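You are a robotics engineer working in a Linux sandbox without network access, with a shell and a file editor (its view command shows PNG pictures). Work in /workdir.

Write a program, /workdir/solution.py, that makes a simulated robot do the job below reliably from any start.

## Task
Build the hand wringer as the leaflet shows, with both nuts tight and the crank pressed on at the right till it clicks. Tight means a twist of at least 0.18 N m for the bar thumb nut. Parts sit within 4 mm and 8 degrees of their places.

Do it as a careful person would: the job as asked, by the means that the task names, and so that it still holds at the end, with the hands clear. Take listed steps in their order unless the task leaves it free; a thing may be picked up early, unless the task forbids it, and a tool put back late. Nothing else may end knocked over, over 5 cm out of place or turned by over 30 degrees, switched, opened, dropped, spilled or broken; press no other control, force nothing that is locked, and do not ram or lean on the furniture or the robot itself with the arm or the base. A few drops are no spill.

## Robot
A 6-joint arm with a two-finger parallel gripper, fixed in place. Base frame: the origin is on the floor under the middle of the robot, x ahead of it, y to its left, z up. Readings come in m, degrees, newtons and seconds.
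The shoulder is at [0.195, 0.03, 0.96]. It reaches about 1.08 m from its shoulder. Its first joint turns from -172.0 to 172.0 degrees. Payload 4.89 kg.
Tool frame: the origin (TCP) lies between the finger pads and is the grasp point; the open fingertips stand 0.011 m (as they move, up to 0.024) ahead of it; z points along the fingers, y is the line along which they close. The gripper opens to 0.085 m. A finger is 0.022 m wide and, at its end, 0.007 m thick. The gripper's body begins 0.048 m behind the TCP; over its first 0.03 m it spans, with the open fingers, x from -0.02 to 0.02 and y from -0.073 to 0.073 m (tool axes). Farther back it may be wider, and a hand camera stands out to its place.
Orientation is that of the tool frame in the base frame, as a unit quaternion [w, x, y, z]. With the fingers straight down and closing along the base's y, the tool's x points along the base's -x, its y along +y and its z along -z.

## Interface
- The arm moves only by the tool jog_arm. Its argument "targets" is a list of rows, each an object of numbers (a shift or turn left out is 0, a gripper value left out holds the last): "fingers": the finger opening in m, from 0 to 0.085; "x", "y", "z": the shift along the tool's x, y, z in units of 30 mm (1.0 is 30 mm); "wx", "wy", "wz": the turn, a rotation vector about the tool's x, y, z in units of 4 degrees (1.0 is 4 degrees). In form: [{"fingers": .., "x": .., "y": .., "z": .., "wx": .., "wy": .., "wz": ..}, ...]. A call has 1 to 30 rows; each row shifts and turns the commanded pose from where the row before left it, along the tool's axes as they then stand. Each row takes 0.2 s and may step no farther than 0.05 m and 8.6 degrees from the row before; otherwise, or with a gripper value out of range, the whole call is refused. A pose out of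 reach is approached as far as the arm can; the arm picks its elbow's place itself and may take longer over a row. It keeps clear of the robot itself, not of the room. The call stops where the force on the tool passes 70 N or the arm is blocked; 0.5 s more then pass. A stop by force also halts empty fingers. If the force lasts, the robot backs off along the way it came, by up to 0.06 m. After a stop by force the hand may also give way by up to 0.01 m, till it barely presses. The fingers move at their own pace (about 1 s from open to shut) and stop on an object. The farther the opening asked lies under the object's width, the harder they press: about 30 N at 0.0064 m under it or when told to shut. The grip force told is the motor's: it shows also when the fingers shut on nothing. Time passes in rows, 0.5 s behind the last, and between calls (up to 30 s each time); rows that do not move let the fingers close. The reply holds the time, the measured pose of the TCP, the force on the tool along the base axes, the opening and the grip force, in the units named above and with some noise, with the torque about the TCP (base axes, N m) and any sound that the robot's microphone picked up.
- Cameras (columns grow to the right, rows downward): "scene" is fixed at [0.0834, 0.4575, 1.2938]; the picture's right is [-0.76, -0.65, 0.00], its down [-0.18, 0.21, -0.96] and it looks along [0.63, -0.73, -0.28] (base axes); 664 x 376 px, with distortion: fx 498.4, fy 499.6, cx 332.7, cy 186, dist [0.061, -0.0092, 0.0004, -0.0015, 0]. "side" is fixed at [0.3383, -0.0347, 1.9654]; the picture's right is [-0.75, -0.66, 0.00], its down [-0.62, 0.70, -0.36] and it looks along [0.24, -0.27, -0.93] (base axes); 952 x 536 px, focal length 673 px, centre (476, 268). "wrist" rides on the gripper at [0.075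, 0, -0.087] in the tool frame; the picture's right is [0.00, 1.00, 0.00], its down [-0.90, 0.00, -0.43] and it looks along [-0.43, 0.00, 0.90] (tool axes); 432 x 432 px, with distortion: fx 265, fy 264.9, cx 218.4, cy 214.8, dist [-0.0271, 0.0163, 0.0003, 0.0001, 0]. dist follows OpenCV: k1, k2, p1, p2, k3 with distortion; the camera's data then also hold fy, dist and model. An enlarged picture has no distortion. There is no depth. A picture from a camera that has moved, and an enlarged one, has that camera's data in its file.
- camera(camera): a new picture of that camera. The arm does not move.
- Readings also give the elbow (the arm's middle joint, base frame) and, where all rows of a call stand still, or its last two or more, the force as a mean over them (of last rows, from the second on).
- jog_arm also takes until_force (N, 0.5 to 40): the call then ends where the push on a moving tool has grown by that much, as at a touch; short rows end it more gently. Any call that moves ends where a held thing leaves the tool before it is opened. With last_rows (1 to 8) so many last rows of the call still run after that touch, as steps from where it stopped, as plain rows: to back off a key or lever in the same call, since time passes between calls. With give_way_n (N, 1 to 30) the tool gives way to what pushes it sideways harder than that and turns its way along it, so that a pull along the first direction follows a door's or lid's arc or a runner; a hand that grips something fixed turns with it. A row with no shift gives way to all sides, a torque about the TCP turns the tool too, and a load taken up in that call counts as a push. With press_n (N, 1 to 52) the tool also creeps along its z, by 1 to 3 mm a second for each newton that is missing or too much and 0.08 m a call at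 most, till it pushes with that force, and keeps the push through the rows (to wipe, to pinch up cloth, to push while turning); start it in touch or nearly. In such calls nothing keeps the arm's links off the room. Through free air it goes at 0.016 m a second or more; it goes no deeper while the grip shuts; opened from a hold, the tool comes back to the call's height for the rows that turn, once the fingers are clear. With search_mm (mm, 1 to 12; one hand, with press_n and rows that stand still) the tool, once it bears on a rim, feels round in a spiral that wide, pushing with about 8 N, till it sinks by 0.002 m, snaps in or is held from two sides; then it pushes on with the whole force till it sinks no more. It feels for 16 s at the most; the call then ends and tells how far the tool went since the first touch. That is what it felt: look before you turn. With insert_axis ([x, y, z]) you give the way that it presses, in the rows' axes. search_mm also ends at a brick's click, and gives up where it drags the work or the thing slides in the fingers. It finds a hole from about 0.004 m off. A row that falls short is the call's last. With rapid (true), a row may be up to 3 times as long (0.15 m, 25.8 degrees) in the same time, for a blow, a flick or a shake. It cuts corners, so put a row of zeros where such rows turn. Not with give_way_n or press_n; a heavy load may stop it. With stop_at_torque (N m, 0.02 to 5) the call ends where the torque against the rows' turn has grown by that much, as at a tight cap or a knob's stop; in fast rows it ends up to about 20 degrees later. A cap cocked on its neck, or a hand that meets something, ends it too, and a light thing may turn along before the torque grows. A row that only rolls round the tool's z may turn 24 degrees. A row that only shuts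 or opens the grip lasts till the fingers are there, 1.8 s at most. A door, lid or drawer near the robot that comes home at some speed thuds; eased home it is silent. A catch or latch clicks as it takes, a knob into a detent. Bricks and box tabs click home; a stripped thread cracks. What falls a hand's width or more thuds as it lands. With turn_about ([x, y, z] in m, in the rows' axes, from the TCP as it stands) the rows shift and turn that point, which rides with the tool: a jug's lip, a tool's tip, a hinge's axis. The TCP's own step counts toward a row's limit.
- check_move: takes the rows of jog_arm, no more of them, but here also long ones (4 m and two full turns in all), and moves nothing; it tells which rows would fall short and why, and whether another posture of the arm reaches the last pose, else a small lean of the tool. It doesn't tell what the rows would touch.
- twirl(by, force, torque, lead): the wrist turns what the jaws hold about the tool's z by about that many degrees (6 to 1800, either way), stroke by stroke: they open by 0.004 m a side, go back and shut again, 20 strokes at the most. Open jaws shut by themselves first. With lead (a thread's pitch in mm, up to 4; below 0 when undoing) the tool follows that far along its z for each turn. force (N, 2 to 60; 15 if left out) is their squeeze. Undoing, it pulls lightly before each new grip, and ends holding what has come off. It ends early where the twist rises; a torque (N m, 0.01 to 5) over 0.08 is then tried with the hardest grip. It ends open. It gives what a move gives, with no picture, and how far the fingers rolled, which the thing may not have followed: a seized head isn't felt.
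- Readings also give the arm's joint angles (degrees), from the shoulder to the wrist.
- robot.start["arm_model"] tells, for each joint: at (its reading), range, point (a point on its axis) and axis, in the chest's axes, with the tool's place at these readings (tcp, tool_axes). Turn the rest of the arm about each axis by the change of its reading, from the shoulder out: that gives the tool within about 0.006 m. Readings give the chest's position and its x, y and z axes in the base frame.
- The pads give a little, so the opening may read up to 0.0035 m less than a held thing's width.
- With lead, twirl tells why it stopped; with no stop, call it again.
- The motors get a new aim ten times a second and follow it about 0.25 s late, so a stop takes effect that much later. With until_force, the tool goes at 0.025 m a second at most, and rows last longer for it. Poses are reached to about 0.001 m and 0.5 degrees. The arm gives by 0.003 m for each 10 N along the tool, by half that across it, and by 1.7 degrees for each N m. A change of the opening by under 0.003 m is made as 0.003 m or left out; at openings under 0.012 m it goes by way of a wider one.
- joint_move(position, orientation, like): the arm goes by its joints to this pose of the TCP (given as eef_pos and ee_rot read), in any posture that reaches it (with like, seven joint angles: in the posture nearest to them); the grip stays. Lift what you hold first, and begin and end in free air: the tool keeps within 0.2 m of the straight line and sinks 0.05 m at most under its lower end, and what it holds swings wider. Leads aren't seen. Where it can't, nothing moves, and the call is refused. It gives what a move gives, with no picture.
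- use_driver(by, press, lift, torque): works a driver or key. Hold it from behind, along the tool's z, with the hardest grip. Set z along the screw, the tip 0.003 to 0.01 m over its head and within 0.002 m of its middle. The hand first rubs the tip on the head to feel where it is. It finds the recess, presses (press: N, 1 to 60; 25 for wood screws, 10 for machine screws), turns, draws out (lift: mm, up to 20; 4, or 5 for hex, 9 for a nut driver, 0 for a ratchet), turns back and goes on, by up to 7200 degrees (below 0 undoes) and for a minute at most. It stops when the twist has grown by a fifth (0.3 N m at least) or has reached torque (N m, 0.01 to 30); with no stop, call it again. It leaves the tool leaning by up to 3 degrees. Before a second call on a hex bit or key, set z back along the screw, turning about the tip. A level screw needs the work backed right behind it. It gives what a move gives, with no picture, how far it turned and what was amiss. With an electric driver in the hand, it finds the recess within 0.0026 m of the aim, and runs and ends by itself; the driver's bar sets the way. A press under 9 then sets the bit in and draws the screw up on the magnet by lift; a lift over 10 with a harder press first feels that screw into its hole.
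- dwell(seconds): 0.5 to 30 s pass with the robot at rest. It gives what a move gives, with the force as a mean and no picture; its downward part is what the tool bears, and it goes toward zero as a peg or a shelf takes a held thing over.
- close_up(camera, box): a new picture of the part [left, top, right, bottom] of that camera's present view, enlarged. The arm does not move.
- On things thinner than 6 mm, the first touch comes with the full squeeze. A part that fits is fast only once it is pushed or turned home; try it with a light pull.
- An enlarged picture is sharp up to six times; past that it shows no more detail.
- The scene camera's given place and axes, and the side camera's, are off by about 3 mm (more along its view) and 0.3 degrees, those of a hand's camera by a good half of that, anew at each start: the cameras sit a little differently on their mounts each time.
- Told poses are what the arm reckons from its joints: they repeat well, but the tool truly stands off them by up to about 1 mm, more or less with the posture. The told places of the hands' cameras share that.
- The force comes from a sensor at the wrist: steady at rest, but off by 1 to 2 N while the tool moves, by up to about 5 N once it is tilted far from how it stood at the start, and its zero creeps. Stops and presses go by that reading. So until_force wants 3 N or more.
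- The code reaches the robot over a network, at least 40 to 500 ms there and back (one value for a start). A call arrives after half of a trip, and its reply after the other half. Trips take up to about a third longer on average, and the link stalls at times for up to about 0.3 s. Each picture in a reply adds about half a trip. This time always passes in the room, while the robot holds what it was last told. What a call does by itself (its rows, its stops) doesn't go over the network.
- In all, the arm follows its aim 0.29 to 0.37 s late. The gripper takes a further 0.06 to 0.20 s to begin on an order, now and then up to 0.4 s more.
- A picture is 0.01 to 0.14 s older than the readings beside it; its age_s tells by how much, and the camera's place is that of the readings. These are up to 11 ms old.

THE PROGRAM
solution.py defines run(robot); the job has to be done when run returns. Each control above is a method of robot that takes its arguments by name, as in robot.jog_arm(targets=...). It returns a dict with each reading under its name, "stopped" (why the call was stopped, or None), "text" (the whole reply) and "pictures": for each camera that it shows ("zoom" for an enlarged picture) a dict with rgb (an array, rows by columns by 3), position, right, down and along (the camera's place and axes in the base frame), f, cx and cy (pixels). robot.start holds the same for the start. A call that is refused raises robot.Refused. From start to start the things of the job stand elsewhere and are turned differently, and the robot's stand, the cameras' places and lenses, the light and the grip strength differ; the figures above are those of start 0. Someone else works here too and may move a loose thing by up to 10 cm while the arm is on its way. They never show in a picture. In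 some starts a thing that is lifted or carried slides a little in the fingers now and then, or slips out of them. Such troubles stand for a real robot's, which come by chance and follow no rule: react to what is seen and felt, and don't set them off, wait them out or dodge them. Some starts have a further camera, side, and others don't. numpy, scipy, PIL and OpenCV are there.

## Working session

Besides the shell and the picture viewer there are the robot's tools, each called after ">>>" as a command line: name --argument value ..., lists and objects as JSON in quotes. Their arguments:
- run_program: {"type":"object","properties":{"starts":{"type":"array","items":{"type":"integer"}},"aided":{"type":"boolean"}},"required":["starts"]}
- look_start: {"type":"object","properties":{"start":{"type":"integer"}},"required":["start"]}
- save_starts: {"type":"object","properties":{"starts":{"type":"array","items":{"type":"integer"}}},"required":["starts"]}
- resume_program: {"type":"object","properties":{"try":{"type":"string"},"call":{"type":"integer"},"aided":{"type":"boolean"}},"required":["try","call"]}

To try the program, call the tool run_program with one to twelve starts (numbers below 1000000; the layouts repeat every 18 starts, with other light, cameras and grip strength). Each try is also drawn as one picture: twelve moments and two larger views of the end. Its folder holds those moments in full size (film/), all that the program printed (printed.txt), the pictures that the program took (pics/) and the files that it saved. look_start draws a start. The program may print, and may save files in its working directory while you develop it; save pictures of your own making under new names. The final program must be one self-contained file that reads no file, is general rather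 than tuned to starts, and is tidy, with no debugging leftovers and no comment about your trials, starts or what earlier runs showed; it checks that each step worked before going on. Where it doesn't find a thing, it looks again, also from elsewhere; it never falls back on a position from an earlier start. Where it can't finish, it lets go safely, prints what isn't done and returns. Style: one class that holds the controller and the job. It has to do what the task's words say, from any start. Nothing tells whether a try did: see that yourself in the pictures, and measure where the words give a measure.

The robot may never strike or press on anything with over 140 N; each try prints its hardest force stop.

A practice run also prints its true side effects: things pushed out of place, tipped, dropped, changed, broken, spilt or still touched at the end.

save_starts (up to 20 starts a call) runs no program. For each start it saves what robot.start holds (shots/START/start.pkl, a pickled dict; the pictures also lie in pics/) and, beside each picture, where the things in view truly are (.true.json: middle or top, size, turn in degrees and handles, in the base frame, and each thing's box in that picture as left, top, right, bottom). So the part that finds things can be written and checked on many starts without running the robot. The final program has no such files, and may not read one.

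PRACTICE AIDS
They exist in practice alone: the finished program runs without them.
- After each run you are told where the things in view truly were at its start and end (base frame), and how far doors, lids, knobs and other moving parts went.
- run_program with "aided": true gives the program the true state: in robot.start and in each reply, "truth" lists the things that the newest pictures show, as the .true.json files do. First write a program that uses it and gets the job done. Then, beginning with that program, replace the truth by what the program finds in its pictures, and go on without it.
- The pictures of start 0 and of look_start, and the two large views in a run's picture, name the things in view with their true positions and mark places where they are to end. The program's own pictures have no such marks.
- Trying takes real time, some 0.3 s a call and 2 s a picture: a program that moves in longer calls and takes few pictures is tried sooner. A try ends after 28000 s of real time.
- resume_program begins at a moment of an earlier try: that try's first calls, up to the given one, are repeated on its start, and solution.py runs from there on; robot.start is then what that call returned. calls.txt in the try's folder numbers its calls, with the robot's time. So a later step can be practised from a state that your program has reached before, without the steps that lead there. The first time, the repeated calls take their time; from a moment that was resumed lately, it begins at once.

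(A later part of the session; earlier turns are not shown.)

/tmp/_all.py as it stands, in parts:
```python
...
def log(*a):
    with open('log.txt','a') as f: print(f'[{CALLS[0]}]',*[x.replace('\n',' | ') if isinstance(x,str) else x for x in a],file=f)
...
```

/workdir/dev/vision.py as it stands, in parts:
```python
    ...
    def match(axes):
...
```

View /workdir/runs/029_start60/film.png

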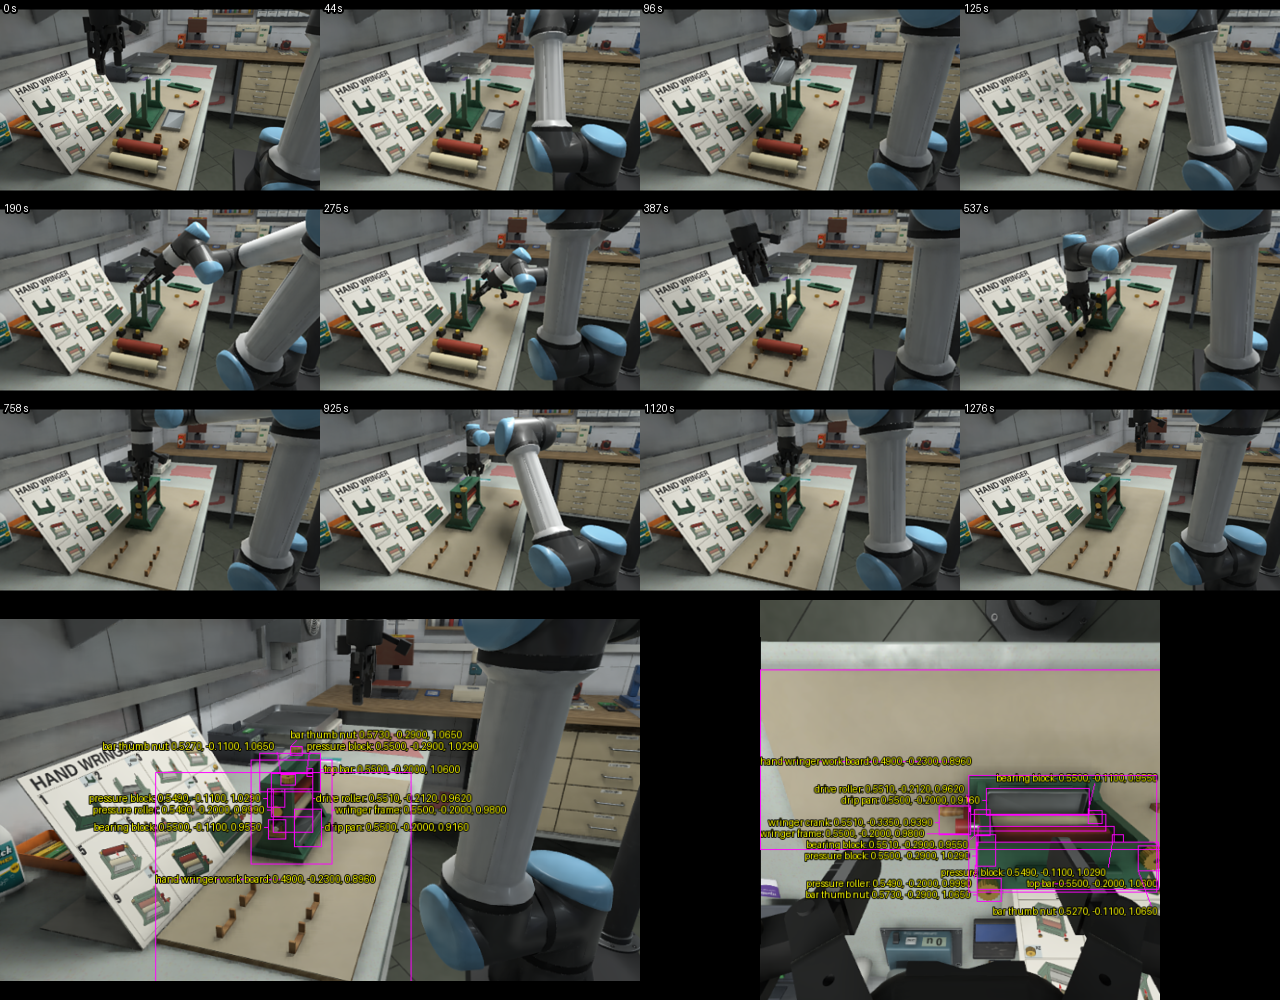

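```bash
cd /workdir/dev; cat geo.py parts.py
```

```text
from functools import lru_cache
from itertools import product, takewhile
from types import SimpleNamespace

import cv2
import numpy as np
from scipy.ndimage import map_coordinates
from scipy.spatial import ConvexHull
from scipy.spatial.distance import cdist
from scipy.spatial.transform import Rotation

X, Y, Z = np.eye(3)


# ---------------------------------------------------------------- poses (4 x 4, millimetres)

def unit(v):
    return v / np.maximum(np.linalg.norm(v, axis=-1, keepdims=True), 1e-12)


def pose(place=(0, 0, 0), axes=np.eye(3)):
    T = np.eye(4)
    T[:3, :3], T[:3, 3] = axes, place
    return T


def shift(x=0.0, y=0.0, z=0.0):
    return pose((x, y, z))


def turn(axis, degrees):
    return pose(axes=Rotation.from_rotvec(unit(np.asarray(axis, float)) * np.radians(degrees)).as_matrix())


def inv(T):
    return pose(-T[:3, :3].T @ T[:3, 3], T[:3, :3].T)


def apply(T, points):
    return np.asarray(points, float) @ T[:3, :3].T + T[:3, 3]


def small(step):
    """The pose of a shift (mm) and a rotation vector (rad)."""
    return pose(step[:3], Rotation.from_rotvec(step[3:]).as_matrix())


def between(A, B):
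    """The shift and rotation vector, in A's axes, that lead from A to B."""
    D = inv(A) @ B
    return np.r_[D[:3, 3], Rotation.from_matrix(D[:3, :3]).as_rotvec()]


def apart(A, B):
    """Distance (mm) and angle (degrees) between two poses."""
    step = between(A, B)
    return np.linalg.norm(step[:3]), np.degrees(np.linalg.norm(step[3:]))


# ---------------------------------------------------------------- shapes made of convex pieces

def piece(points, paint, bevel=0.0):
    points = np.asarray(points, float)
    hull = ConvexHull(points)
    faces = hull.equations
    same = np.abs(faces[:, None] - faces[None]).max(axis=2) < 1e-6
    first = same.argmax(axis=1)
    edges = []
    for i, others in enumerate(hull.neighbors):
        for k, j in enumerate(others):
            if i < j and first[i] != first[j]:
                a, b = points[np.delete(hull.simplices[i], k)]
                edges.append((a, b, faces[i, :3], faces[j, :3]))
    return SimpleNamespace(corners=points[hull.vertices], planes=faces[np.unique(first)],
                           edges=np.array(edges), paint=paint, bevel=bevel)


def box(xs, ys, zs, paint, bevel=0.0):
    return piece([(x, y, z) for x in xs for y in ys for z in zs], paint, bevel)


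def prism(outline, ys, paint, bevel=0.0):
    """An outline of (x, z) points drawn out along y."""
    return piece([(x, y, z) for x, z in outline for y in ys], paint, bevel)


def lathe(profile, paint, at=np.eye(4), sides=24, bevel=0.0):
    """A convex profile of (radius, z) points turned about the z axis of a pose."""
    angles = np.arange(sides) * 2 * np.pi / sides
    points = [(r * np.cos(a), r * np.sin(a), z) for r, z in profile for a in angles]
    return piece(apply(at, points), paint, bevel)


def shape(pieces):
    corners = np.vstack([p.corners for p in pieces])
    counts = [len(p.planes) for p in pieces]
    edges = np.vstack([p.edges for p in pieces])
    dots = np.vstack([np.linspace(a, b, int(min(np.linalg.norm(b - a) / 3, 60)) + 2) for a, b in edges[:, :2]])
    return SimpleNamespace(
        pieces=pieces, hull=corners[ConvexHull(corners).vertices],
        dots=dots[np.unique(np.round(dots / 1.5), axis=0, return_index=True)[1]],
        low=corners.min(axis=0), high=corners.max(axis=0),
        centre=(corners.min(axis=0) + corners.max(axis=0)) / 2,
        radius=np.linalg.norm(np.ptp(corners, axis=0)) / 2,
        planes=np.vstack([p.planes for p in pieces]), starts=np.cumsum([0] + counts[:-1]),
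        edges=edges, owner=np.concatenate([np.full(len(p.edges), i) for i, p in enumerate(pieces)]),
        bevel=np.array([p.bevel for p in pieces]), paints=np.array([p.paint for p in pieces]))


def distance(solid, points):
    """A lower bound of each point's distance from a solid; negative inside."""
    heights = points @ solid.planes[:, :3].T + solid.planes[:, 3]
    return np.maximum.reduceat(heights, solid.starts, axis=1).min(axis=1)


def gap(one, A, other, B, enough=15.0):
    """The gap between two placed solids, told up to `enough`."""
    if np.linalg.norm(apply(A, one.centre) - apply(B, other.centre)) > one.radius + other.radius + enough:
        return enough
    least = enough
    for source, target, T in ((one, other, inv(B) @ A), (other, one, inv(A) @ B)):
        points = apply(T, source.dots)
        points = points[((points > target.low - least) & (points < target.high + least)).all(axis=1)]
        if len(points):
            least = min(least, distance(target, points).min())
    return least


def cast(solid, eye, rays):
    """How far each ray runs before it enters the solid, and through which piece and face normal."""
    slope = rays @ solid.planes[:, :3].T
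    slope[np.abs(slope) < 1e-9] = 1e-9
    reach = -(solid.planes[:, :3] @ eye + solid.planes[:, 3]) / slope
    inward = np.where(slope < 0, reach, -np.inf)
    enter = np.maximum.reduceat(inward, solid.starts, axis=1)
    leave = np.minimum.reduceat(np.where(slope > 0, reach, np.inf), solid.starts, axis=1)
    enter[(enter > leave) | (enter < 0)] = np.inf
    depth = enter.min(axis=1)
    return depth, enter.argmin(axis=1), solid.planes[(inward == depth[:, None]).argmax(axis=1), :3]


def project(view, points):
    """Pixels of points given in the camera's axes."""
    return points[..., :2] / np.maximum(points[..., 2:], 1e-6) * view.f + view.centre


def outline(solid, T, view, hiders=(), spacing=5.0):
    """Points on the edges that a view shows of a solid. All poses are in the camera's axes."""
    eye = inv(T)[:3, 3]
    a, b, n1, n2 = solid.edges.transpose(1, 0, 2)
    front1, front2 = ((eye - a) * n1).sum(axis=1) > 0, ((eye - a) * n2).sum(axis=1) > 0
    bend = (n1 * n2).sum(axis=1)
    rim = front1 != front2
    keep = np.flatnonzero(rim | (front1 & front2 & (bend < 0.83)))
    lengths = np.linalg.norm(project(view, apply(T, a[keep])) - project(view, apply(T, b[keep])), axis=1)
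    counts = np.clip(np.floor(lengths / spacing + 0.6), 0, 200).astype(int)
    edge = np.repeat(keep, counts)
    share = (np.arange(len(edge)) - np.repeat(np.cumsum(counts) - counts, counts) + 0.5) / np.repeat(counts, counts)
    sharp = a[edge] + (b - a)[edge] * share[:, None]
    along, mean = unit(b - a)[edge], (n1 + n2)[edge]
    across = unit(np.cross(along, sharp - eye))
    across *= np.where((across * mean).sum(axis=1) < 0, -1, 1)[:, None]
    bevel = solid.bevel[solid.owner[edge]][:, None]
    points = sharp - bevel * mean / (1 + bend[edge, None]) + bevel * np.where(rim[edge, None], across, unit(mean))
    pixels = project(view, apply(T, points))
    seen = (pixels > 4).all(axis=1) & (pixels < view.size - 5).all(axis=1)
    depth = np.linalg.norm(sharp - eye, axis=1)
    side = across * (1.5 * depth / view.f)[:, None]
    index = np.flatnonzero(seen)
    inner, outer = (cast(solid, eye, unit(sharp[index] + s * side[index] - eye)) for s in (-1, 1))
    own = solid.owner[edge[index]]
    covered = cast(solid, eye, unit(sharp[index] - eye))[0] < depth[index] - 0.3
    flush = (np.isfinite(outer[0]) & ((inner[2] * outer[2]).sum(axis=1) > 0.98)
             & (solid.paints[inner[1]] == solid.paints[outer[1]])
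             & (np.abs(np.minimum(inner[0], 1e5) - outer[0]) < 4.0))
    seen[index] = ~covered & ~flush & (inner[1] == own)
    free = np.zeros(len(edge), bool)
    free[index] = ~np.isfinite(outer[0])
    for other, place in hiders:
        index = np.flatnonzero(seen)
        into = inv(place) @ T
        start = apply(into, eye)
        for s in (-2, 2):
            reach = cast(other, start, unit(apply(into, sharp[index] + s * side[index]) - start))[0]
            seen[index[reach < depth[index] + 0.5]] = False
    normals = unit(project(view, apply(T, points + 0.01 * across)) - pixels)
    tangents = unit(project(view, apply(T, points + 0.01 * along)) - pixels)
    normals = unit(normals - tangents * (normals * tangents).sum(axis=1, keepdims=True))
    soft = ~rim[edge] & (bevel[:, 0] > 0)
    return SimpleNamespace(points=points[seen], pixels=pixels[seen], normals=normals[seen], free=free[seen],
                           weight=np.where(soft, 0.35, 1.0)[seen], paint=solid.paints[solid.owner[edge]][seen],
                           edge=edge[seen], share=share[seen])


def edge_offsets(view, line, reach):
    """For each outline point: up to three colour steps across it, as (offset in px, strength)."""
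    steps = np.arange(-reach - 2, reach + 3)
    tangents = line.normals[:, ::-1] * (1, -1)
    profile = 0
    for side in (-1.5, 0, 1.5):
        at = (line.pixels + side * tangents)[:, None] + steps[:, None] * line.normals[:, None]
        at = at.astype(np.float32)
        profile = profile + cv2.remap(view.tone, at[..., 0], at[..., 1], cv2.INTER_LINEAR,
                                      borderMode=cv2.BORDER_REPLICATE) / 3
    rise = np.linalg.norm(profile[:, 2:] - profile[:, :-2], axis=2)
    left, mid, right = rise[:, :-2], rise[:, 1:-1], rise[:, 2:]
    peaks = np.where((mid > left) & (mid >= right), mid, 0)
    best = np.argsort(-peaks, axis=1)[:, :3]
    left, mid, right, peaks = (np.take_along_axis(v, best, axis=1) for v in (left, mid, right, peaks))
    fine = np.clip(0.5 * (left - right) / np.minimum(left - 2 * mid + right, -1e-6), -0.5, 0.5)
    return best - reach + fine, peaks


def make_view(picture):
    rgb = np.ascontiguousarray(picture['rgb'])
    axes = Rotation.from_matrix(np.c_[picture['right'], picture['down'], picture['along']]).as_matrix()
    smooth = cv2.GaussianBlur(rgb.astype(np.float32), (0, 0), 0.8)
    return SimpleNamespace(rgb=rgb, smooth=smooth, tone=np.sqrt(smooth + 4), f=picture['f'],
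                           centre=np.array([picture['cx'], picture['cy']]) - 0.5, size=np.array(rgb.shape[1::-1]),
                           told=pose(1000 * np.asarray(picture['position']), axes))


# ---------------------------------------------------------------- the kit, in the axes of the built wringer:
# x from front to back, y along the rollers to the left, z up from the work board

ALONG_Y = turn(X, -90)
SIDES = (1, -1)


def frame_shape():
    pieces = [box((-58, 58), (-110, 110), (3, 15), 'green', 2.0)]
    for s in SIDES:
        ys = (83 * s, 97 * s)
        pieces.append(box((41 * s, 45 * s), (-60, 60), (14, 18.5), 'green', 0.8))
        pieces.append(prism([(-52, 15), (52, 15), (33, 49.6), (-33, 49.6)], ys, 'green'))
        for t in SIDES:
            post = [(13 * t, 49.6), (33 * t, 49.6), (33 * t, 155), (15.5 * t, 155), (13 * t, 152)]
            pieces.append(prism(post, ys, 'green', 0.5))
        pieces.append(lathe([(3, 155), (3, 175.6), (2.3, 176.4)], 'steel', shift(-23 * s, 90 * s), 16))
    return shape(pieces)


def pan_shape():
    pieces = [box((-37.5, 37.5), (-79.5, 79.5), (0, 2.2), 'steel')]
    for s in SIDES:
        pieces.append(box((37.5 * s, 39.9 * s), (-78, 78), (0, 18), 'steel', 1.1))
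        pieces.append(box((-36, 36), (79.5 * s, 81.9 * s), (0, 18), 'steel', 1.1))
        for t in SIDES:
            corner = [(37.5, 78), (39.9, 78), (38.8, 80.8), (36, 81.9), (36, 79.5)]
            pieces.append(piece([(x * s, y * t, z) for x, y in corner for z in (0, 17.7)], 'steel', 0.3))
    return shape(pieces)


def bearing_shape():
    pieces = [box((-12.5, 12.5), (-7.6, 7.6), (0, 13.8), 'wood')]
    for s in SIDES:
        pieces.append(box((-17.4, 17.4), (7.6 * s, 11.6 * s), (0, 13.7), 'wood', 0.6))
        wall = [(6.4 * s, 13.8), (12.5 * s, 13.8), (12.5 * s, 26.8), (9 * s, 26.8), (6.4 * s, 21.8)]
        pieces.append(prism(wall, (-11.55, 11.55), 'wood', 0.3))
    return shape(pieces)


def pressure_block_shape():
    return shape([box((-12.5, 12.5), (-7.6, 7.6), (0, 21.9), 'black'),
                  lathe([(7.5, 21.9), (8.55, 28), (7.55, 33.9)], 'yellow', sides=20)]
                 + [box((-17.4, 17.4), (7.6 * s, 11.6 * s), (0, 21.9), 'black', 0.7) for s in SIDES])


def drive_roller_shape():
    return shape([lathe([(19, -77), (19, 77)], 'cream', ALONG_Y, 40),
                  lathe([(6, 77), (6, 103.6)], 'steel', ALONG_Y, 20),
                  lathe([(6, -109.5), (6, -77)], 'steel', ALONG_Y, 20),
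                  lathe([(4.8, -127.8), (4.8, -109.5)], 'steel', ALONG_Y, 20)])


def pressure_roller_shape():
    return shape([lathe([(19, -77), (19, 77)], 'red', ALONG_Y, 40)]
                 + [lathe([(6, 77 * s), (6, 83 * s)], 'steel', ALONG_Y, 12) for s in SIDES]
                 + [lathe([(12.4, 82.8 * s), (12.4, 98.8 * s)], 'brass', ALONG_Y, 28, 0.6) for s in SIDES])


def bar_shape():
    return shape([box((-31, 31), (-102, 102), (0, 10), 'green'), box((-8, 8), (-60, 60), (7, 25.6), 'green', 1.8)]
                 + [lathe([(3.7, -0.02), (3.7, 10.02)], 'hole', shift(-23 * s, 90 * s), 16) for s in SIDES])


def nut_shape():
    return shape([lathe([(13, -3.2), (13, 6.8)], 'brass', sides=32), lathe([(7, -6.8), (7, -3.2)], 'brass', bevel=0.5),
                  lathe([(3.3, -6.82), (3.3, 6.82)], 'hole')])


def crank_shape():
    """The bore opens towards +y at the origin, and the arm hangs down."""
    return shape([lathe([(12, -21), (12, 0)], 'red', ALONG_Y, 28, 0.8),
                  box((-7, 7), (-8.2, -0.1), (-55, -10), 'red', 1.2),
                  lathe([(4.9, -8.2), (7.6, -16), (9, -42), (5.9, -50)], 'wood', shift(z=-48) @ ALONG_Y, 16),
                  lathe([(5, -1), (5, 0.02)], 'hole', ALONG_Y, 20)])


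def fingertip(opening):
    """How far the fingertips stand ahead of the TCP."""
    return np.sqrt(57.5 ** 2 - (opening / 2 - 5.7) ** 2) - 33.2


def strut(a, b, radius, half_width):
    """A link of the gripper between two (y, z) points."""
    ring = radius * np.array([(np.cos(t), np.sin(t)) for t in np.arange(8) * np.pi / 4 + 0.1])
    return [(x, y, z) for y, z in np.vstack([a + ring, b + ring]) for x in (-half_width, half_width)]


@lru_cache(maxsize=None)
def hand_shape(opening):
    """The gripper with its camera and the arm's last joint, in the tool's axes."""
    half, tip = opening / 2, fingertip(opening)
    knuckle, heel = np.array([half + 7.5, tip - 44.5]), np.array([half + 25.5, tip - 51])
    swing = np.radians(46) * (1 - opening / 85)
    elbow = np.array([30.6, -83.5]) + 37.3 * np.array([np.cos(swing - 0.12), np.sin(swing - 0.12)])
    finger = [[(x, y, z) for x in (-11, 11) for y in (half, half + 7.3) for z in (tip - 37.5, tip)],
              [(x, half + y, tip + z) for x in (-8, 8) for y, z in ((7, -1), (11, -2), (14, -8), (15, -40), (7, -40))],
              strut(knuckle, heel, 6.5, 14), strut(knuckle, np.array([13.2, -77.5]), 6.5, 19.5),
              strut(heel, elbow, 6.5, 14), strut(elbow, np.array([30.6, -83.5]), 6.5, 10)]
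    pieces = [piece(np.array(points) * (1, s, 1), 'hand') for points in finger for s in SIDES]
    palm = [(x, y * s, z) for x in (-18, 18) for s in SIDES for y, z in ((14, -50), (22, -60), (42, -84), (38, -100))]
    return shape(pieces + [piece(palm, 'hand'), lathe([(38, -92), (38, -150)], 'hand', sides=12),
                           lathe([(42, -150), (42, -300)], 'hand', sides=12),
                           box((-56, -36), (-12, 12), (-112, -72), 'hand'),
                           prism([(36, -125), (36, -103), (61, -83), (88, -70), (103, -101), (75, -116)], (-18, 18), 'housing')])


BENCH = -12.0
BOARD = box((-215, 95), (-430, 370), (BENCH, 0), 'board')
LEAFLET = prism([(102, BENCH), (253, 255), (298, BENCH)], (-32, 392), 'leaflet')
GROUND = shape([BOARD, box((-250, 500), (-1100, 900), (-60, BENCH), 'bench')])
ROOM = shape([LEAFLET, box((235, 500), (-1100, 900), (BENCH, 260), 'stock'),
              box((215, 500), (-1100, 900), (490, 900), 'shelf'), box((330, 500), (-1100, 900), (0, 900), 'wall')])
WORK_AREA = shape([box((-252, 235), (-660, 520), (-40, 60), 'air')])
FRAME = frame_shape()
```

```bash
cd /workdir/dev; cat vision.py
```

```text
# ---------------------------------------------------------------- finding shapes in pictures

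# Each paint from shade to highlight as log(red / green), log(blue / green) and log(green), all relative
# to the work board's colour, and how widely it scatters.
PAINTS = {'board': (0.016, [(0.02, -0.04, -0.8), (0.0, -0.01, -0.3), (0.0, 0.01, 0.3)]),
          'bench': (0.02, [(-0.06, 0.07, -0.7), (-0.085, 0.105, 0.0), (-0.09, 0.115, 0.4)]),
          'cream': (0.018, [(0.0, -0.11, -0.5), (0.0, -0.055, 0.1), (0.0, -0.035, 0.45)]),
          'steel': (0.025, [(-0.04, 0.05, -0.65), (-0.08, 0.15, -0.4), (-0.1, 0.168, 0.5)]),
          'black': (0.06, [(0.0, 0.02, -2.6), (-0.01, 0.05, -1.4), (-0.04, 0.11, -0.75)]),
          'green': (0.08, [(-0.3, -0.1, -1.7), (-0.55, -0.13, -0.9), (-0.27, -0.01, -0.2)]),
          'red': (0.09, [(0.7, -0.15, -1.7), (0.74, -0.07, -0.8), (0.5, 0.0, -0.3)]),
          'wood': (0.05, [(0.33, -0.45, -1.5), (0.23, -0.34, -0.4), (0.16, -0.1, -0.1)]),
          'brass': (0.06, [(0.22, -0.72, -0.8), (0.1, -0.52, 0.25), (0.0, -0.27, 0.48)]),
          'yellow': (0.1, [(0.12, -1.08, -1.0), (0.1, -1.05, -0.1), (0.07, -0.8, 0.25)])}


def paint_maps(view, board_colour):
    """For each paint a map from -1 (surely not) to 1 (surely so), at half the picture's size if it is enlarged."""
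    view.shrink = 1 if view.f < 600 else 2
    small_picture = cv2.resize(view.smooth, tuple(view.size // view.shrink), interpolation=cv2.INTER_AREA)
    logs = np.log((small_picture + 6) / (np.float32(board_colour) + 6))
    burnt = small_picture > 248
    metric = np.float32([1, 1, 0.15])
    fits = []
    for scatter, nodes in PAINTS.values():
        tint = np.float32([nodes[-1][0], 0, nodes[-1][1]])
        r, g, b = np.moveaxis(np.where(burnt, (logs - tint).max(axis=2, keepdims=True) + tint, logs), 2, 0)
        colours = np.stack([r - g, b - g, g], axis=2) * metric
        nodes = np.float32(nodes) * metric
        nearest = np.inf
        for a, b in zip(nodes, nodes[1:]):
            off = colours - a
            off -= np.clip(off @ (b - a) / ((b - a) @ (b - a)), 0, 1)[..., None] * (b - a)
            nearest = np.minimum(nearest, np.einsum('ijk,ijk->ij', off, off))
        fits.append(-4 * np.log1p(nearest / np.float32(6 * scatter ** 2)) - np.float32(1.5 * np.log(scatter)))
    second, best = np.sort(fits + [np.full_like(g, -1.5)], axis=0)[-2:]
    view.paints = {name: np.clip((fit - np.where(fit == best, second, best)) / 2 + 0.2, -1, 1)
                   for name, fit in zip(PAINTS, fits)}


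def silhouette(solid, T, view, size, corner=(0, 0), scale=1.0):
    """A picture of which piece covers each pixel (-1: none), for a pose in the camera's axes."""
    picture = np.full(size, -1, np.int16)
    placed = [apply(T, p.corners) for p in solid.pieces]
    for i in np.argsort([-np.linalg.norm(points.mean(axis=0)) for points in placed]):
        points = placed[i][placed[i][:, 2] > 8]
        if solid.paints[i] not in ('hole', 'housing') and len(points) > 2:
            pixels = (project(view, points) + 0.5 - corner) * scale - 0.5
            cv2.fillConvexPoly(picture, cv2.convexHull(np.int32(np.round(pixels * 16))), int(i), shift=4)
    return picture


def knowing(view, solids):
    """The view with known solids taken out of its evidence: their colours prove nothing, and they may hide things."""
    paints = dict(view.paints)
    for solid, T in solids:
        covered = silhouette(solid, inv(view.eye) @ T, view, paints['board'].shape, scale=1 / view.shrink) >= 0
        covered = cv2.dilate(np.uint8(covered), np.ones((5, 5), np.uint8)) > 0
        own = set(solid.paints) | ({'black', 'steel'} if 'hand' in solid.paints else set())
        for name in paints if covered.any() else ():
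            paints[name] = np.where(covered, np.maximum(paints[name], 0) * np.float32(name not in own), paints[name])
    return SimpleNamespace(**dict(vars(view), paints=paints, hiders=view.hiders + list(solids)))


def colour_matcher(solid, views, middle, shifts):
    """A function that slides an orientation over places round `middle`: best pose, its score, share in sight."""
    paints = sorted(set(solid.paints) - {'hole'})
    cell = max(1.0, solid.radius / 40)
    patches = []
    for view in views:
        into = inv(view.eye)
        seen = apply(into, middle)
        scale = np.linalg.norm(seen) / view.f / cell * (seen[2] / np.linalg.norm(seen)) ** 2
        moves = (project(view, apply(into, middle + shifts)) - project(view, seen)) * scale
        half, play = int(1.25 * solid.radius / cell) + 6, int(np.abs(moves).max()) + 2
        corner = project(view, seen) - half / scale
        k = scale * view.shrink
        warp = np.c_[k * np.eye(2), play - corner * scale + k / 2 - 0.5]
        maps = [cv2.GaussianBlur(view.paints[paint], (0, 0), max(0.3, 0.4 / k)) for paint in paints]
        maps.append(np.max(maps + [0 * maps[0]], axis=0))
        patch = cv2.warpAffine(np.dstack(maps), warp, (2 * (half + play),) * 2)
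        patches.append((view, into, patch, 2 * half, corner, scale, np.float32(moves + play)))
    channel = np.array([paints.index(p) if p in paints else -1 for p in solid.paints] + [-1])

    def match(axes):
        T = pose(middle - axes @ solid.centre, axes)
        total, area = 0, 1e-6
        for view, into, patch, size, corner, scale, moves in patches:
            drawn = channel[silhouette(solid, into @ T, view, (size, size), corner, scale)]
            body = np.float32(drawn >= 0)
            template = np.dstack([np.float32(drawn == i) for i in range(len(paints))]
                                 + [0.7 * (body - cv2.dilate(body, np.ones((7, 7), np.uint8)))])
            scores = cv2.matchTemplate(patch, template, cv2.TM_CCORR)
            total = total + cv2.remap(scores, moves[None, :, 0], moves[None, :, 1], cv2.INTER_LINEAR)[0]
            area += body.sum()
        best = np.argmax(total)
        return SimpleNamespace(pose=pose(shifts[best]) @ T, score=total[best] * cell ** 2, colour=total[best] / area)
    return match


def grid(span, step, heights=(0,)):
    line = np.arange(-(span // step), span // step + 1) * step
    return np.array(list(product(line, line, heights)), float)


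def colours_at(solid, T, views):
    return colour_matcher(solid, views, apply(T, solid.centre), grid(0, 1))(T[:3, :3])


def differ(solid, A, B):
    """How far a solid at one pose sticks out of itself at another: nothing for a symmetry."""
    return max(distance(solid, apply(T, solid.hull)).max() for T in (inv(A) @ B, inv(B) @ A))


def best_distinct(solid, fits, count, spread):
    kept = []
    for fit in sorted(fits, key=lambda f: -f.score):
        if all(differ(solid, fit.pose, other.pose) > spread for other in kept):
            kept.append(fit)
            if len(kept) == count:
                break
    return kept


def upright(up):
    """A turn that brings a direction to the top."""
    up = unit(np.asarray(up, float))
    return turn(np.cross(up, Z) if abs(up[2]) < 0.999 else X, np.degrees(np.arccos(up[2])))


def resting(solid, up):
    """The pose of a solid that stands over the origin with a side up."""
    T = upright(up)
    return pose(-apply(T, solid.centre) * (1, 1, 0) - Z * apply(T, solid.hull)[:, 2].min()) @ T


def edge_terms(solid, T, view, eye, reach):
    """The picture's edges near a solid's outline: offsets (mm), their weights, and how a move changes them."""
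    into = inv(eye)
    line = outline(solid, into @ T, view, [(other, into @ place) for other, place in view.hiders])
    seen = apply(into @ T, line.points)
    per_pixel = seen[:, 2] / view.f
    if len(seen) < 3:
        return None
    offsets, strength = edge_offsets(view, line, int(np.clip(reach / per_pixel.mean(), 2, 40)) + 1)
    agree = np.ones_like(strength)
    for paint in set(line.paint[line.free]) & set(PAINTS):
        rows = line.free & (line.paint == paint)
        sides = []
        for side in (-3.5, 3.5):
            at = line.pixels[rows, None] + (offsets[rows] + side)[..., None] * line.normals[rows, None]
            at = np.float32((at + 0.5) / view.shrink - 0.5)
            sides.append(cv2.remap(view.paints[paint], at[..., 0], at[..., 1], cv2.INTER_LINEAR))
        agree[rows] = 0.3 + 0.7 * np.clip(sides[0] - sides[1], 0, 2)
    slope = np.c_[line.normals, -(line.normals * seen[:, :2]).sum(axis=1) / seen[:, 2]]
    own = slope @ (into @ T)[:3, :3]
    return (offsets * per_pixel[:, None], np.clip((strength - 0.1) / 0.5, 0, 1) * agree, line.weight, per_pixel,
            np.c_[own, np.cross(line.points - solid.centre, own)], -np.c_[slope, np.cross(seen, slope)])


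def refine(solid, T, views, reaches, slack=(8, 8, 8, 25, 25, 25), view_slack=(0.3, 0.08), mount_slack=(0, 0)):
    """Moves a pose till the solid's edges lie on the pictures' edges.

    The slacks tell how far (mm, degrees) the pose, each view's eye and the camera's mount may well be off.
    """
    start, middle = T, pose(solid.centre)
    spread = np.r_[slack, np.repeat(np.r_[mount_slack, view_slack * len(views)], 3)].reshape(-1, 2, 3)
    spread = (spread * np.array([[1], [np.radians(1)]])).ravel() + 1e-7
    moved = np.zeros((2 + len(views), 6))
    for reach in reaches:
        terms = []
        for i, view in enumerate(views):
            term = edge_terms(solid, T, view, view.eye @ small(moved[1]) @ small(moved[2 + i]), reach)
            if term:
                slopes = np.zeros((len(term[0]),) + moved.shape)
                slopes[:, 0], slopes[:, 1], slopes[:, 2 + i] = term[4], term[5], term[5]
                terms.append(term[:4] + (slopes.reshape(len(slopes), -1),))
        if not terms:
            return SimpleNamespace(pose=start, mount=np.eye(4), edges=0.0, count=0)
        offsets, weights, trust, per_pixel, slopes = map(np.concatenate, zip(*terms))
        step = np.zeros(moved.size)
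        for share in (0.7, 0.5, 0.4, 0.3, 0.3):
            width = np.maximum(share * reach, 0.6 * per_pixel)[:, None]
            near = weights / (1 + ((offsets - (slopes @ step)[:, None]) / width) ** 2) ** 2
            pick = np.arange(len(near)), near.argmax(axis=1)
            weight = near[pick] * trust / (3 * width[:, 0]) ** 2
            step = np.linalg.solve(slopes.T @ (slopes * weight[:, None]) + np.diag(spread ** -2.0),
                                   slopes.T @ (weight * offsets[pick]) - moved.ravel() / spread ** 2)
        T = T @ middle @ small(step[:6]) @ inv(middle)
        moved += step.reshape(moved.shape)
        moved[0] = between(start @ middle, T @ middle)
    miss = (offsets - (slopes @ step)[:, None]) / np.maximum(0.35, 1.3 * per_pixel)[:, None]
    hits = (np.minimum(weights * 2, 1) / (1 + miss ** 4)).max(axis=1)
    return SimpleNamespace(pose=T, mount=small(moved[1]), edges=hits @ trust / trust.sum(), count=trust.sum())


def rough_fit(solid, rests, views, point, span, heights=(0,), count=6):
    """The likeliest poses of a solid that rests near a point of the ground."""
    fits = []
    for up, turns in rests:
        base = upright(up)
        depth = apply(base, solid.centre)[2] - apply(base, solid.hull)[:, 2].min()
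        match = colour_matcher(solid, views, point + depth * Z,
                               grid(span, max(1.5, solid.radius / 40), heights))
        step = 20 if solid.radius < 50 else 7.5
        fits += [match((turn(Z, yaw) @ base)[:3, :3]) for yaw in np.arange(0, turns, step)]
    return best_distinct(solid, fits, count, 2.5)


def fine_fit(solid, views, fits):
    """Tilts and turns rough poses for the best colours, then takes the one whose edges also fit best."""
    middle = apply(fits[0].pose, solid.centre)
    match = colour_matcher(solid, views, middle, grid(7.5, 1.5, np.arange(-4, 5) * 1.5))
    fits = resting = sorted((match(fit.pose[:3, :3]) for fit in fits), key=lambda f: -f.score)
    for angle in (22, 14, 8) if solid.radius < 50 else (10, 5, 2.5):
        tries = [match((turn(axis * sign, angle) @ fit.pose)[:3, :3]) for fit in fits if fit.score > 0.5 * fits[0].score
                 for axis in (X, Y, Z, X + Y, X - Y) for sign in SIDES]
        fits = best_distinct(solid, fits + tries, 5, 3.5) or fits
    results = []
    for fit in fits + [fit for fit in resting[:3] if all(fit is not other for other in fits)]:
        if fit is fits[0] or fit.score > 0.75 * fits[0].score:
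            result = refine(solid, fit.pose, views, (4, 3, 2, 1.3, 0.8))
            tint = colours_at(solid, result.pose, views)
            results.append(result)
            result.colour = tint.colour
            result.score = tint.score / abs(fits[0].score) + (result.edges - 0.3) * result.count / (results[0].count + 1)
    global LAST; LAST=results  #DEV
    return max(results, key=lambda r: r.score)


def edge_fit(solid, views, fits):
    """Of many rough poses, the one that comes to fit the edges best: for where shadows mislead the colours."""
    fit = max((refine(solid, fit.pose, views, (4, 3, 2, 1.3, 0.8)) for fit in fits), key=lambda f: f.edges)
    fit.colour = colours_at(solid, fit.pose, views).colour
    return fit


def evidence(solid, T, views):
    """How well the edges and colours of some views bear out a solid close to a pose."""
    fit = refine(solid, T, views, (1.5, 0.8), (0.7, 0.7, 0.7, 0.5, 0.5, 0.5))
    return fit.edges + colours_at(solid, fit.pose, views).colour


def hot_spots(views, paints, points, radius):
    """The points in space, best first, that most of the views show in some paints."""
    total = np.zeros(len(points))
    for view in views:
        seen = apply(inv(view.eye), points)
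        blur = 0.35 * radius * view.f / view.shrink / np.median(seen[:, 2])
        paint = np.clip(np.max([view.paints[name] for name in paints], axis=0), 0, 1)
        u, v = ((project(view, seen) + 0.5) / view.shrink - 0.5).T
        total += np.sqrt(map_coordinates(cv2.GaussianBlur(paint, (0, 0), blur), (v, u), order=1) + 0.01)
    return scattered(points[np.argsort(-total)[:1500]], radius)


def blobs(view, paint, level, size):
    """Where a thing of some size may lie at a level: in the middle of a patch of its paint, or all over a big one."""
    mask = cv2.morphologyEx(np.uint8(view.paints[paint] > 0.3), cv2.MORPH_OPEN, np.ones((2, 2), np.uint8))
    _, _, stats, middles = cv2.connectedComponentsWithStats(mask)
    cells = max(1, round(view.size[0] * (view.eye[2, 3] - level) / view.f / size))
    shares = cv2.resize(np.float32(mask), (cells, cells), interpolation=cv2.INTER_AREA)
    covered = [(np.inf, (cell[::-1] + 0.5) * len(mask) / cells) for cell in np.argwhere(shares > 0.55)]
    points = []
    for area, middle in list(zip(stats[1:, 4], middles[1:])) + covered:
        ray = view.eye[:3, :3] @ np.r_[((middle + 0.5) * view.shrink - 0.5 - view.centre) / view.f, 1]
        depth = (level - view.eye[2, 3]) / min(ray[2], -1e-3)
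        if ray[2] < -0.3 and area * (view.shrink * depth / view.f) ** 2 > 0.12 * size ** 2:
            points.append(view.eye[:3, 3] + depth * ray)
    return points


def shows(view, point):
    """Whether a point lies within a view with nothing known in front of it."""
    seen = apply(inv(view.eye), point)
    pixel = project(view, seen)
    return (seen[2] > 30 and (pixel > 5).all() and (pixel < view.size - 5).all()
            and all(cast(solid, apply(inv(T), view.eye[:3, 3]), unit(point - view.eye[:3, 3])[None] @ T[:3, :3])[0][0]
                    > np.linalg.norm(seen) - 5 for solid, T in view.hiders))


def scattered(points, spacing):
    """The points thinned out to a spacing."""
    kept = []
    for point in points:
        if all(np.linalg.norm(point - other) > spacing for other in kept):
            kept.append(point)
    return kept
```

```bash
cd /workdir; python - <<'E'
import re,glob,collections,numpy as np
d=collections.defaultdict(list)
for f in glob.glob('runs/023_*/log.txt')+glob.glob('runs/029_*/log.txt')+glob.glob('runs/015_*/log.txt'):
    st=None
    for l in open(f):
        m=re.match(r'\[\d+\] ===== (.*) [\d.]+$',l)
        if m: st=m[1]
        m=re.match(r'\[\d+\] line up ([\d.]+) (\d+)',l)
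        if m: d[st].append((float(m[1]),int(m[2])))
for k,v in d.items():
    v=np.array(v); print(k,len(v),'edges',np.percentile(v[:,0],[0,5,50]).round(2),'count',np.percentile(v[:,1],[0,50]))
E
cd dev; grep -n "\.share\|\.edge\b\|\.rgb\|\.told\|\.low\b\|\.high\b" geo.py parts.py kit.py vision.py arm.py job.py | cut -c1-140; python -m pyflakes --version; python -m flake8 --version; python -m pylint --version
```

```text
drip pan 31 edges [0. 0. 0.] count [0. 0.]
left bearing block 48 edges [0.7  0.71 0.84] count [141. 158.]
right bearing block 41 edges [0.83 0.83 0.9 ] count [ 76. 149.]
drive roller 30 edges [0.79 0.8  0.88] count [445.  457.5]
pressure roller 33 edges [0.84 0.85 0.9 ] count [445. 485.]
left pressure block 49 edges [0.72 0.74 0.81] count [130. 147.]
right pressure block 41 edges [0.82 0.83 0.89] count [70. 97.]
top bar 31 edges [0. 0. 0.] count [0. 0.]
left thumb nut 43 edges [0.61 0.68 0.82] count [ 24. 185.]
right thumb nut 48 edges [0.42 0.46 0.6 ] count [22. 27.]
crank 58 edges [0.66 0.69 0.85] count [131.  174.5]
geo.py:123:        points = points[((points > target.low - least) & (points < target.high + least)).all(axis=1)]
arm.py:46:        self.mounts = [inv(self.tool) @ first.told]
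arm.py:274:        self.mounts.append(inv(self.tool) @ view.told)
arm.py:276:        view.tool, view.opening = view.told @ inv(self.mount), self.opening
arm.py:277:        view.eye = view.told @ self.camera_error
job.py:156:            rough = rough_fit(solid, rests, views, spot - 0.6 * min(solid.high - solid.low) * Z,
python3.13: No module named pyflakes
python3.13: No module named flake8
python3.13: No module named pylint
```

```bash
cd /workdir; ls runs/029_start54 | grep -v pkl; sed -n 38,46p runs/029_start54/calls.txt | cut -c1-260; grep -c . runs/029_start54/calls.txt; grep -i -E "thud|left the tool|snap|click|crack" runs/029_start54/calls.txt | cut -c1-200; grep -n "twirl" runs/029_start54/calls.txt | cut -c1-200
```

```text
calls.txt
film
film.png
log.txt
pics
printed.txt
solution.py
38 67.4 s jog_arm
39 67.5 s close_up
40 67.8 s close_up
41 69.7 s jog_arm
42 72.8 s jog_arm
43 72.9 s close_up
44 73.1 s close_up
45 75.0 s jog_arm
46 75.2 s close_up
531
381:381 673.4 s twirl
384:384 739.8 s twirl
387:387 787.5 s twirl
390:390 801.2 s twirl
426:426 887.5 s twirl
429:429 951.0 s twirl
432:432 1009.9 s twirl
435:435 1023.3 s twirl
```

```bash
cd /workdir; for f in runs/015_*/log.txt runs/023_*/log.txt runs/029_*/log.txt; do echo -n "$(basename $(dirname $f)): "; grep -h -E "crank (touch|push|search)" $f | sed -E 's/^\[[0-9]+\] crank (.)[a-z]+ ([-0-9.]+) .*\| ft_force: \[[-0-9.]+, ([-0-9.]+),[^|]*\|/\1 \2 F\3/; s/(mean force|moment|opening|finger_force)[^|]*\|?//g; s/\|? *stopped.*//; s/the tool went.*//; s/heard: //' | tr -s ' ' | tr '\n' ';'; echo; done | cut -c1-220
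```

```text
015_start36: t 1.2 F-1.6 snap ;
015_start37: t -0.3 F-1.3 snap ;
015_start38: t 0.6 F1.5 snap ;
015_start40: 
015_start48: t 1.5 F-1.6 snap ;
015_start50: t 1.1 F-4.2 snap ;
023_start51: t 1.5 F-1.2 snap ;
023_start52: t 0.4 F0.3 snap ;
023_start53: t 18.3 F0.7;t 2.7 F-1.5 snap ;
023_start57: t 17.9 F-0.5;t 17.2 F-0.5;t 18.0 F-0.3;t 16.7 F0.0;t 17.1 F-0.8;t 16.2 F-0.2;t 16.9 F-1.3;t 17.0 F-0.8;t 17.1 F-1.3;t 17.1 F-1.5;t 15.9 F-0.3;t 14.2 F-2.4;t 14.2 F-0.7;t 14.2 F-1.0;t 14.3 F-0.5;t 14.2 F-0.2;
023_start58: t 2.2 F-2.2 snap ;
023_start65: 
029_start54: t 18.3 F-0.2;s 1.0 F-1.7 ;
029_start55: t 1.4 F-3.2 snap ;
029_start59: t 1.5 F1.7 snap ;
029_start60: t 19.3 F-3.2;s 2.1 F-3.7 ;
029_start61: t 2.0 F-2.7 snap ;
029_start65: t 1.0 F-0.9 snap ;
```

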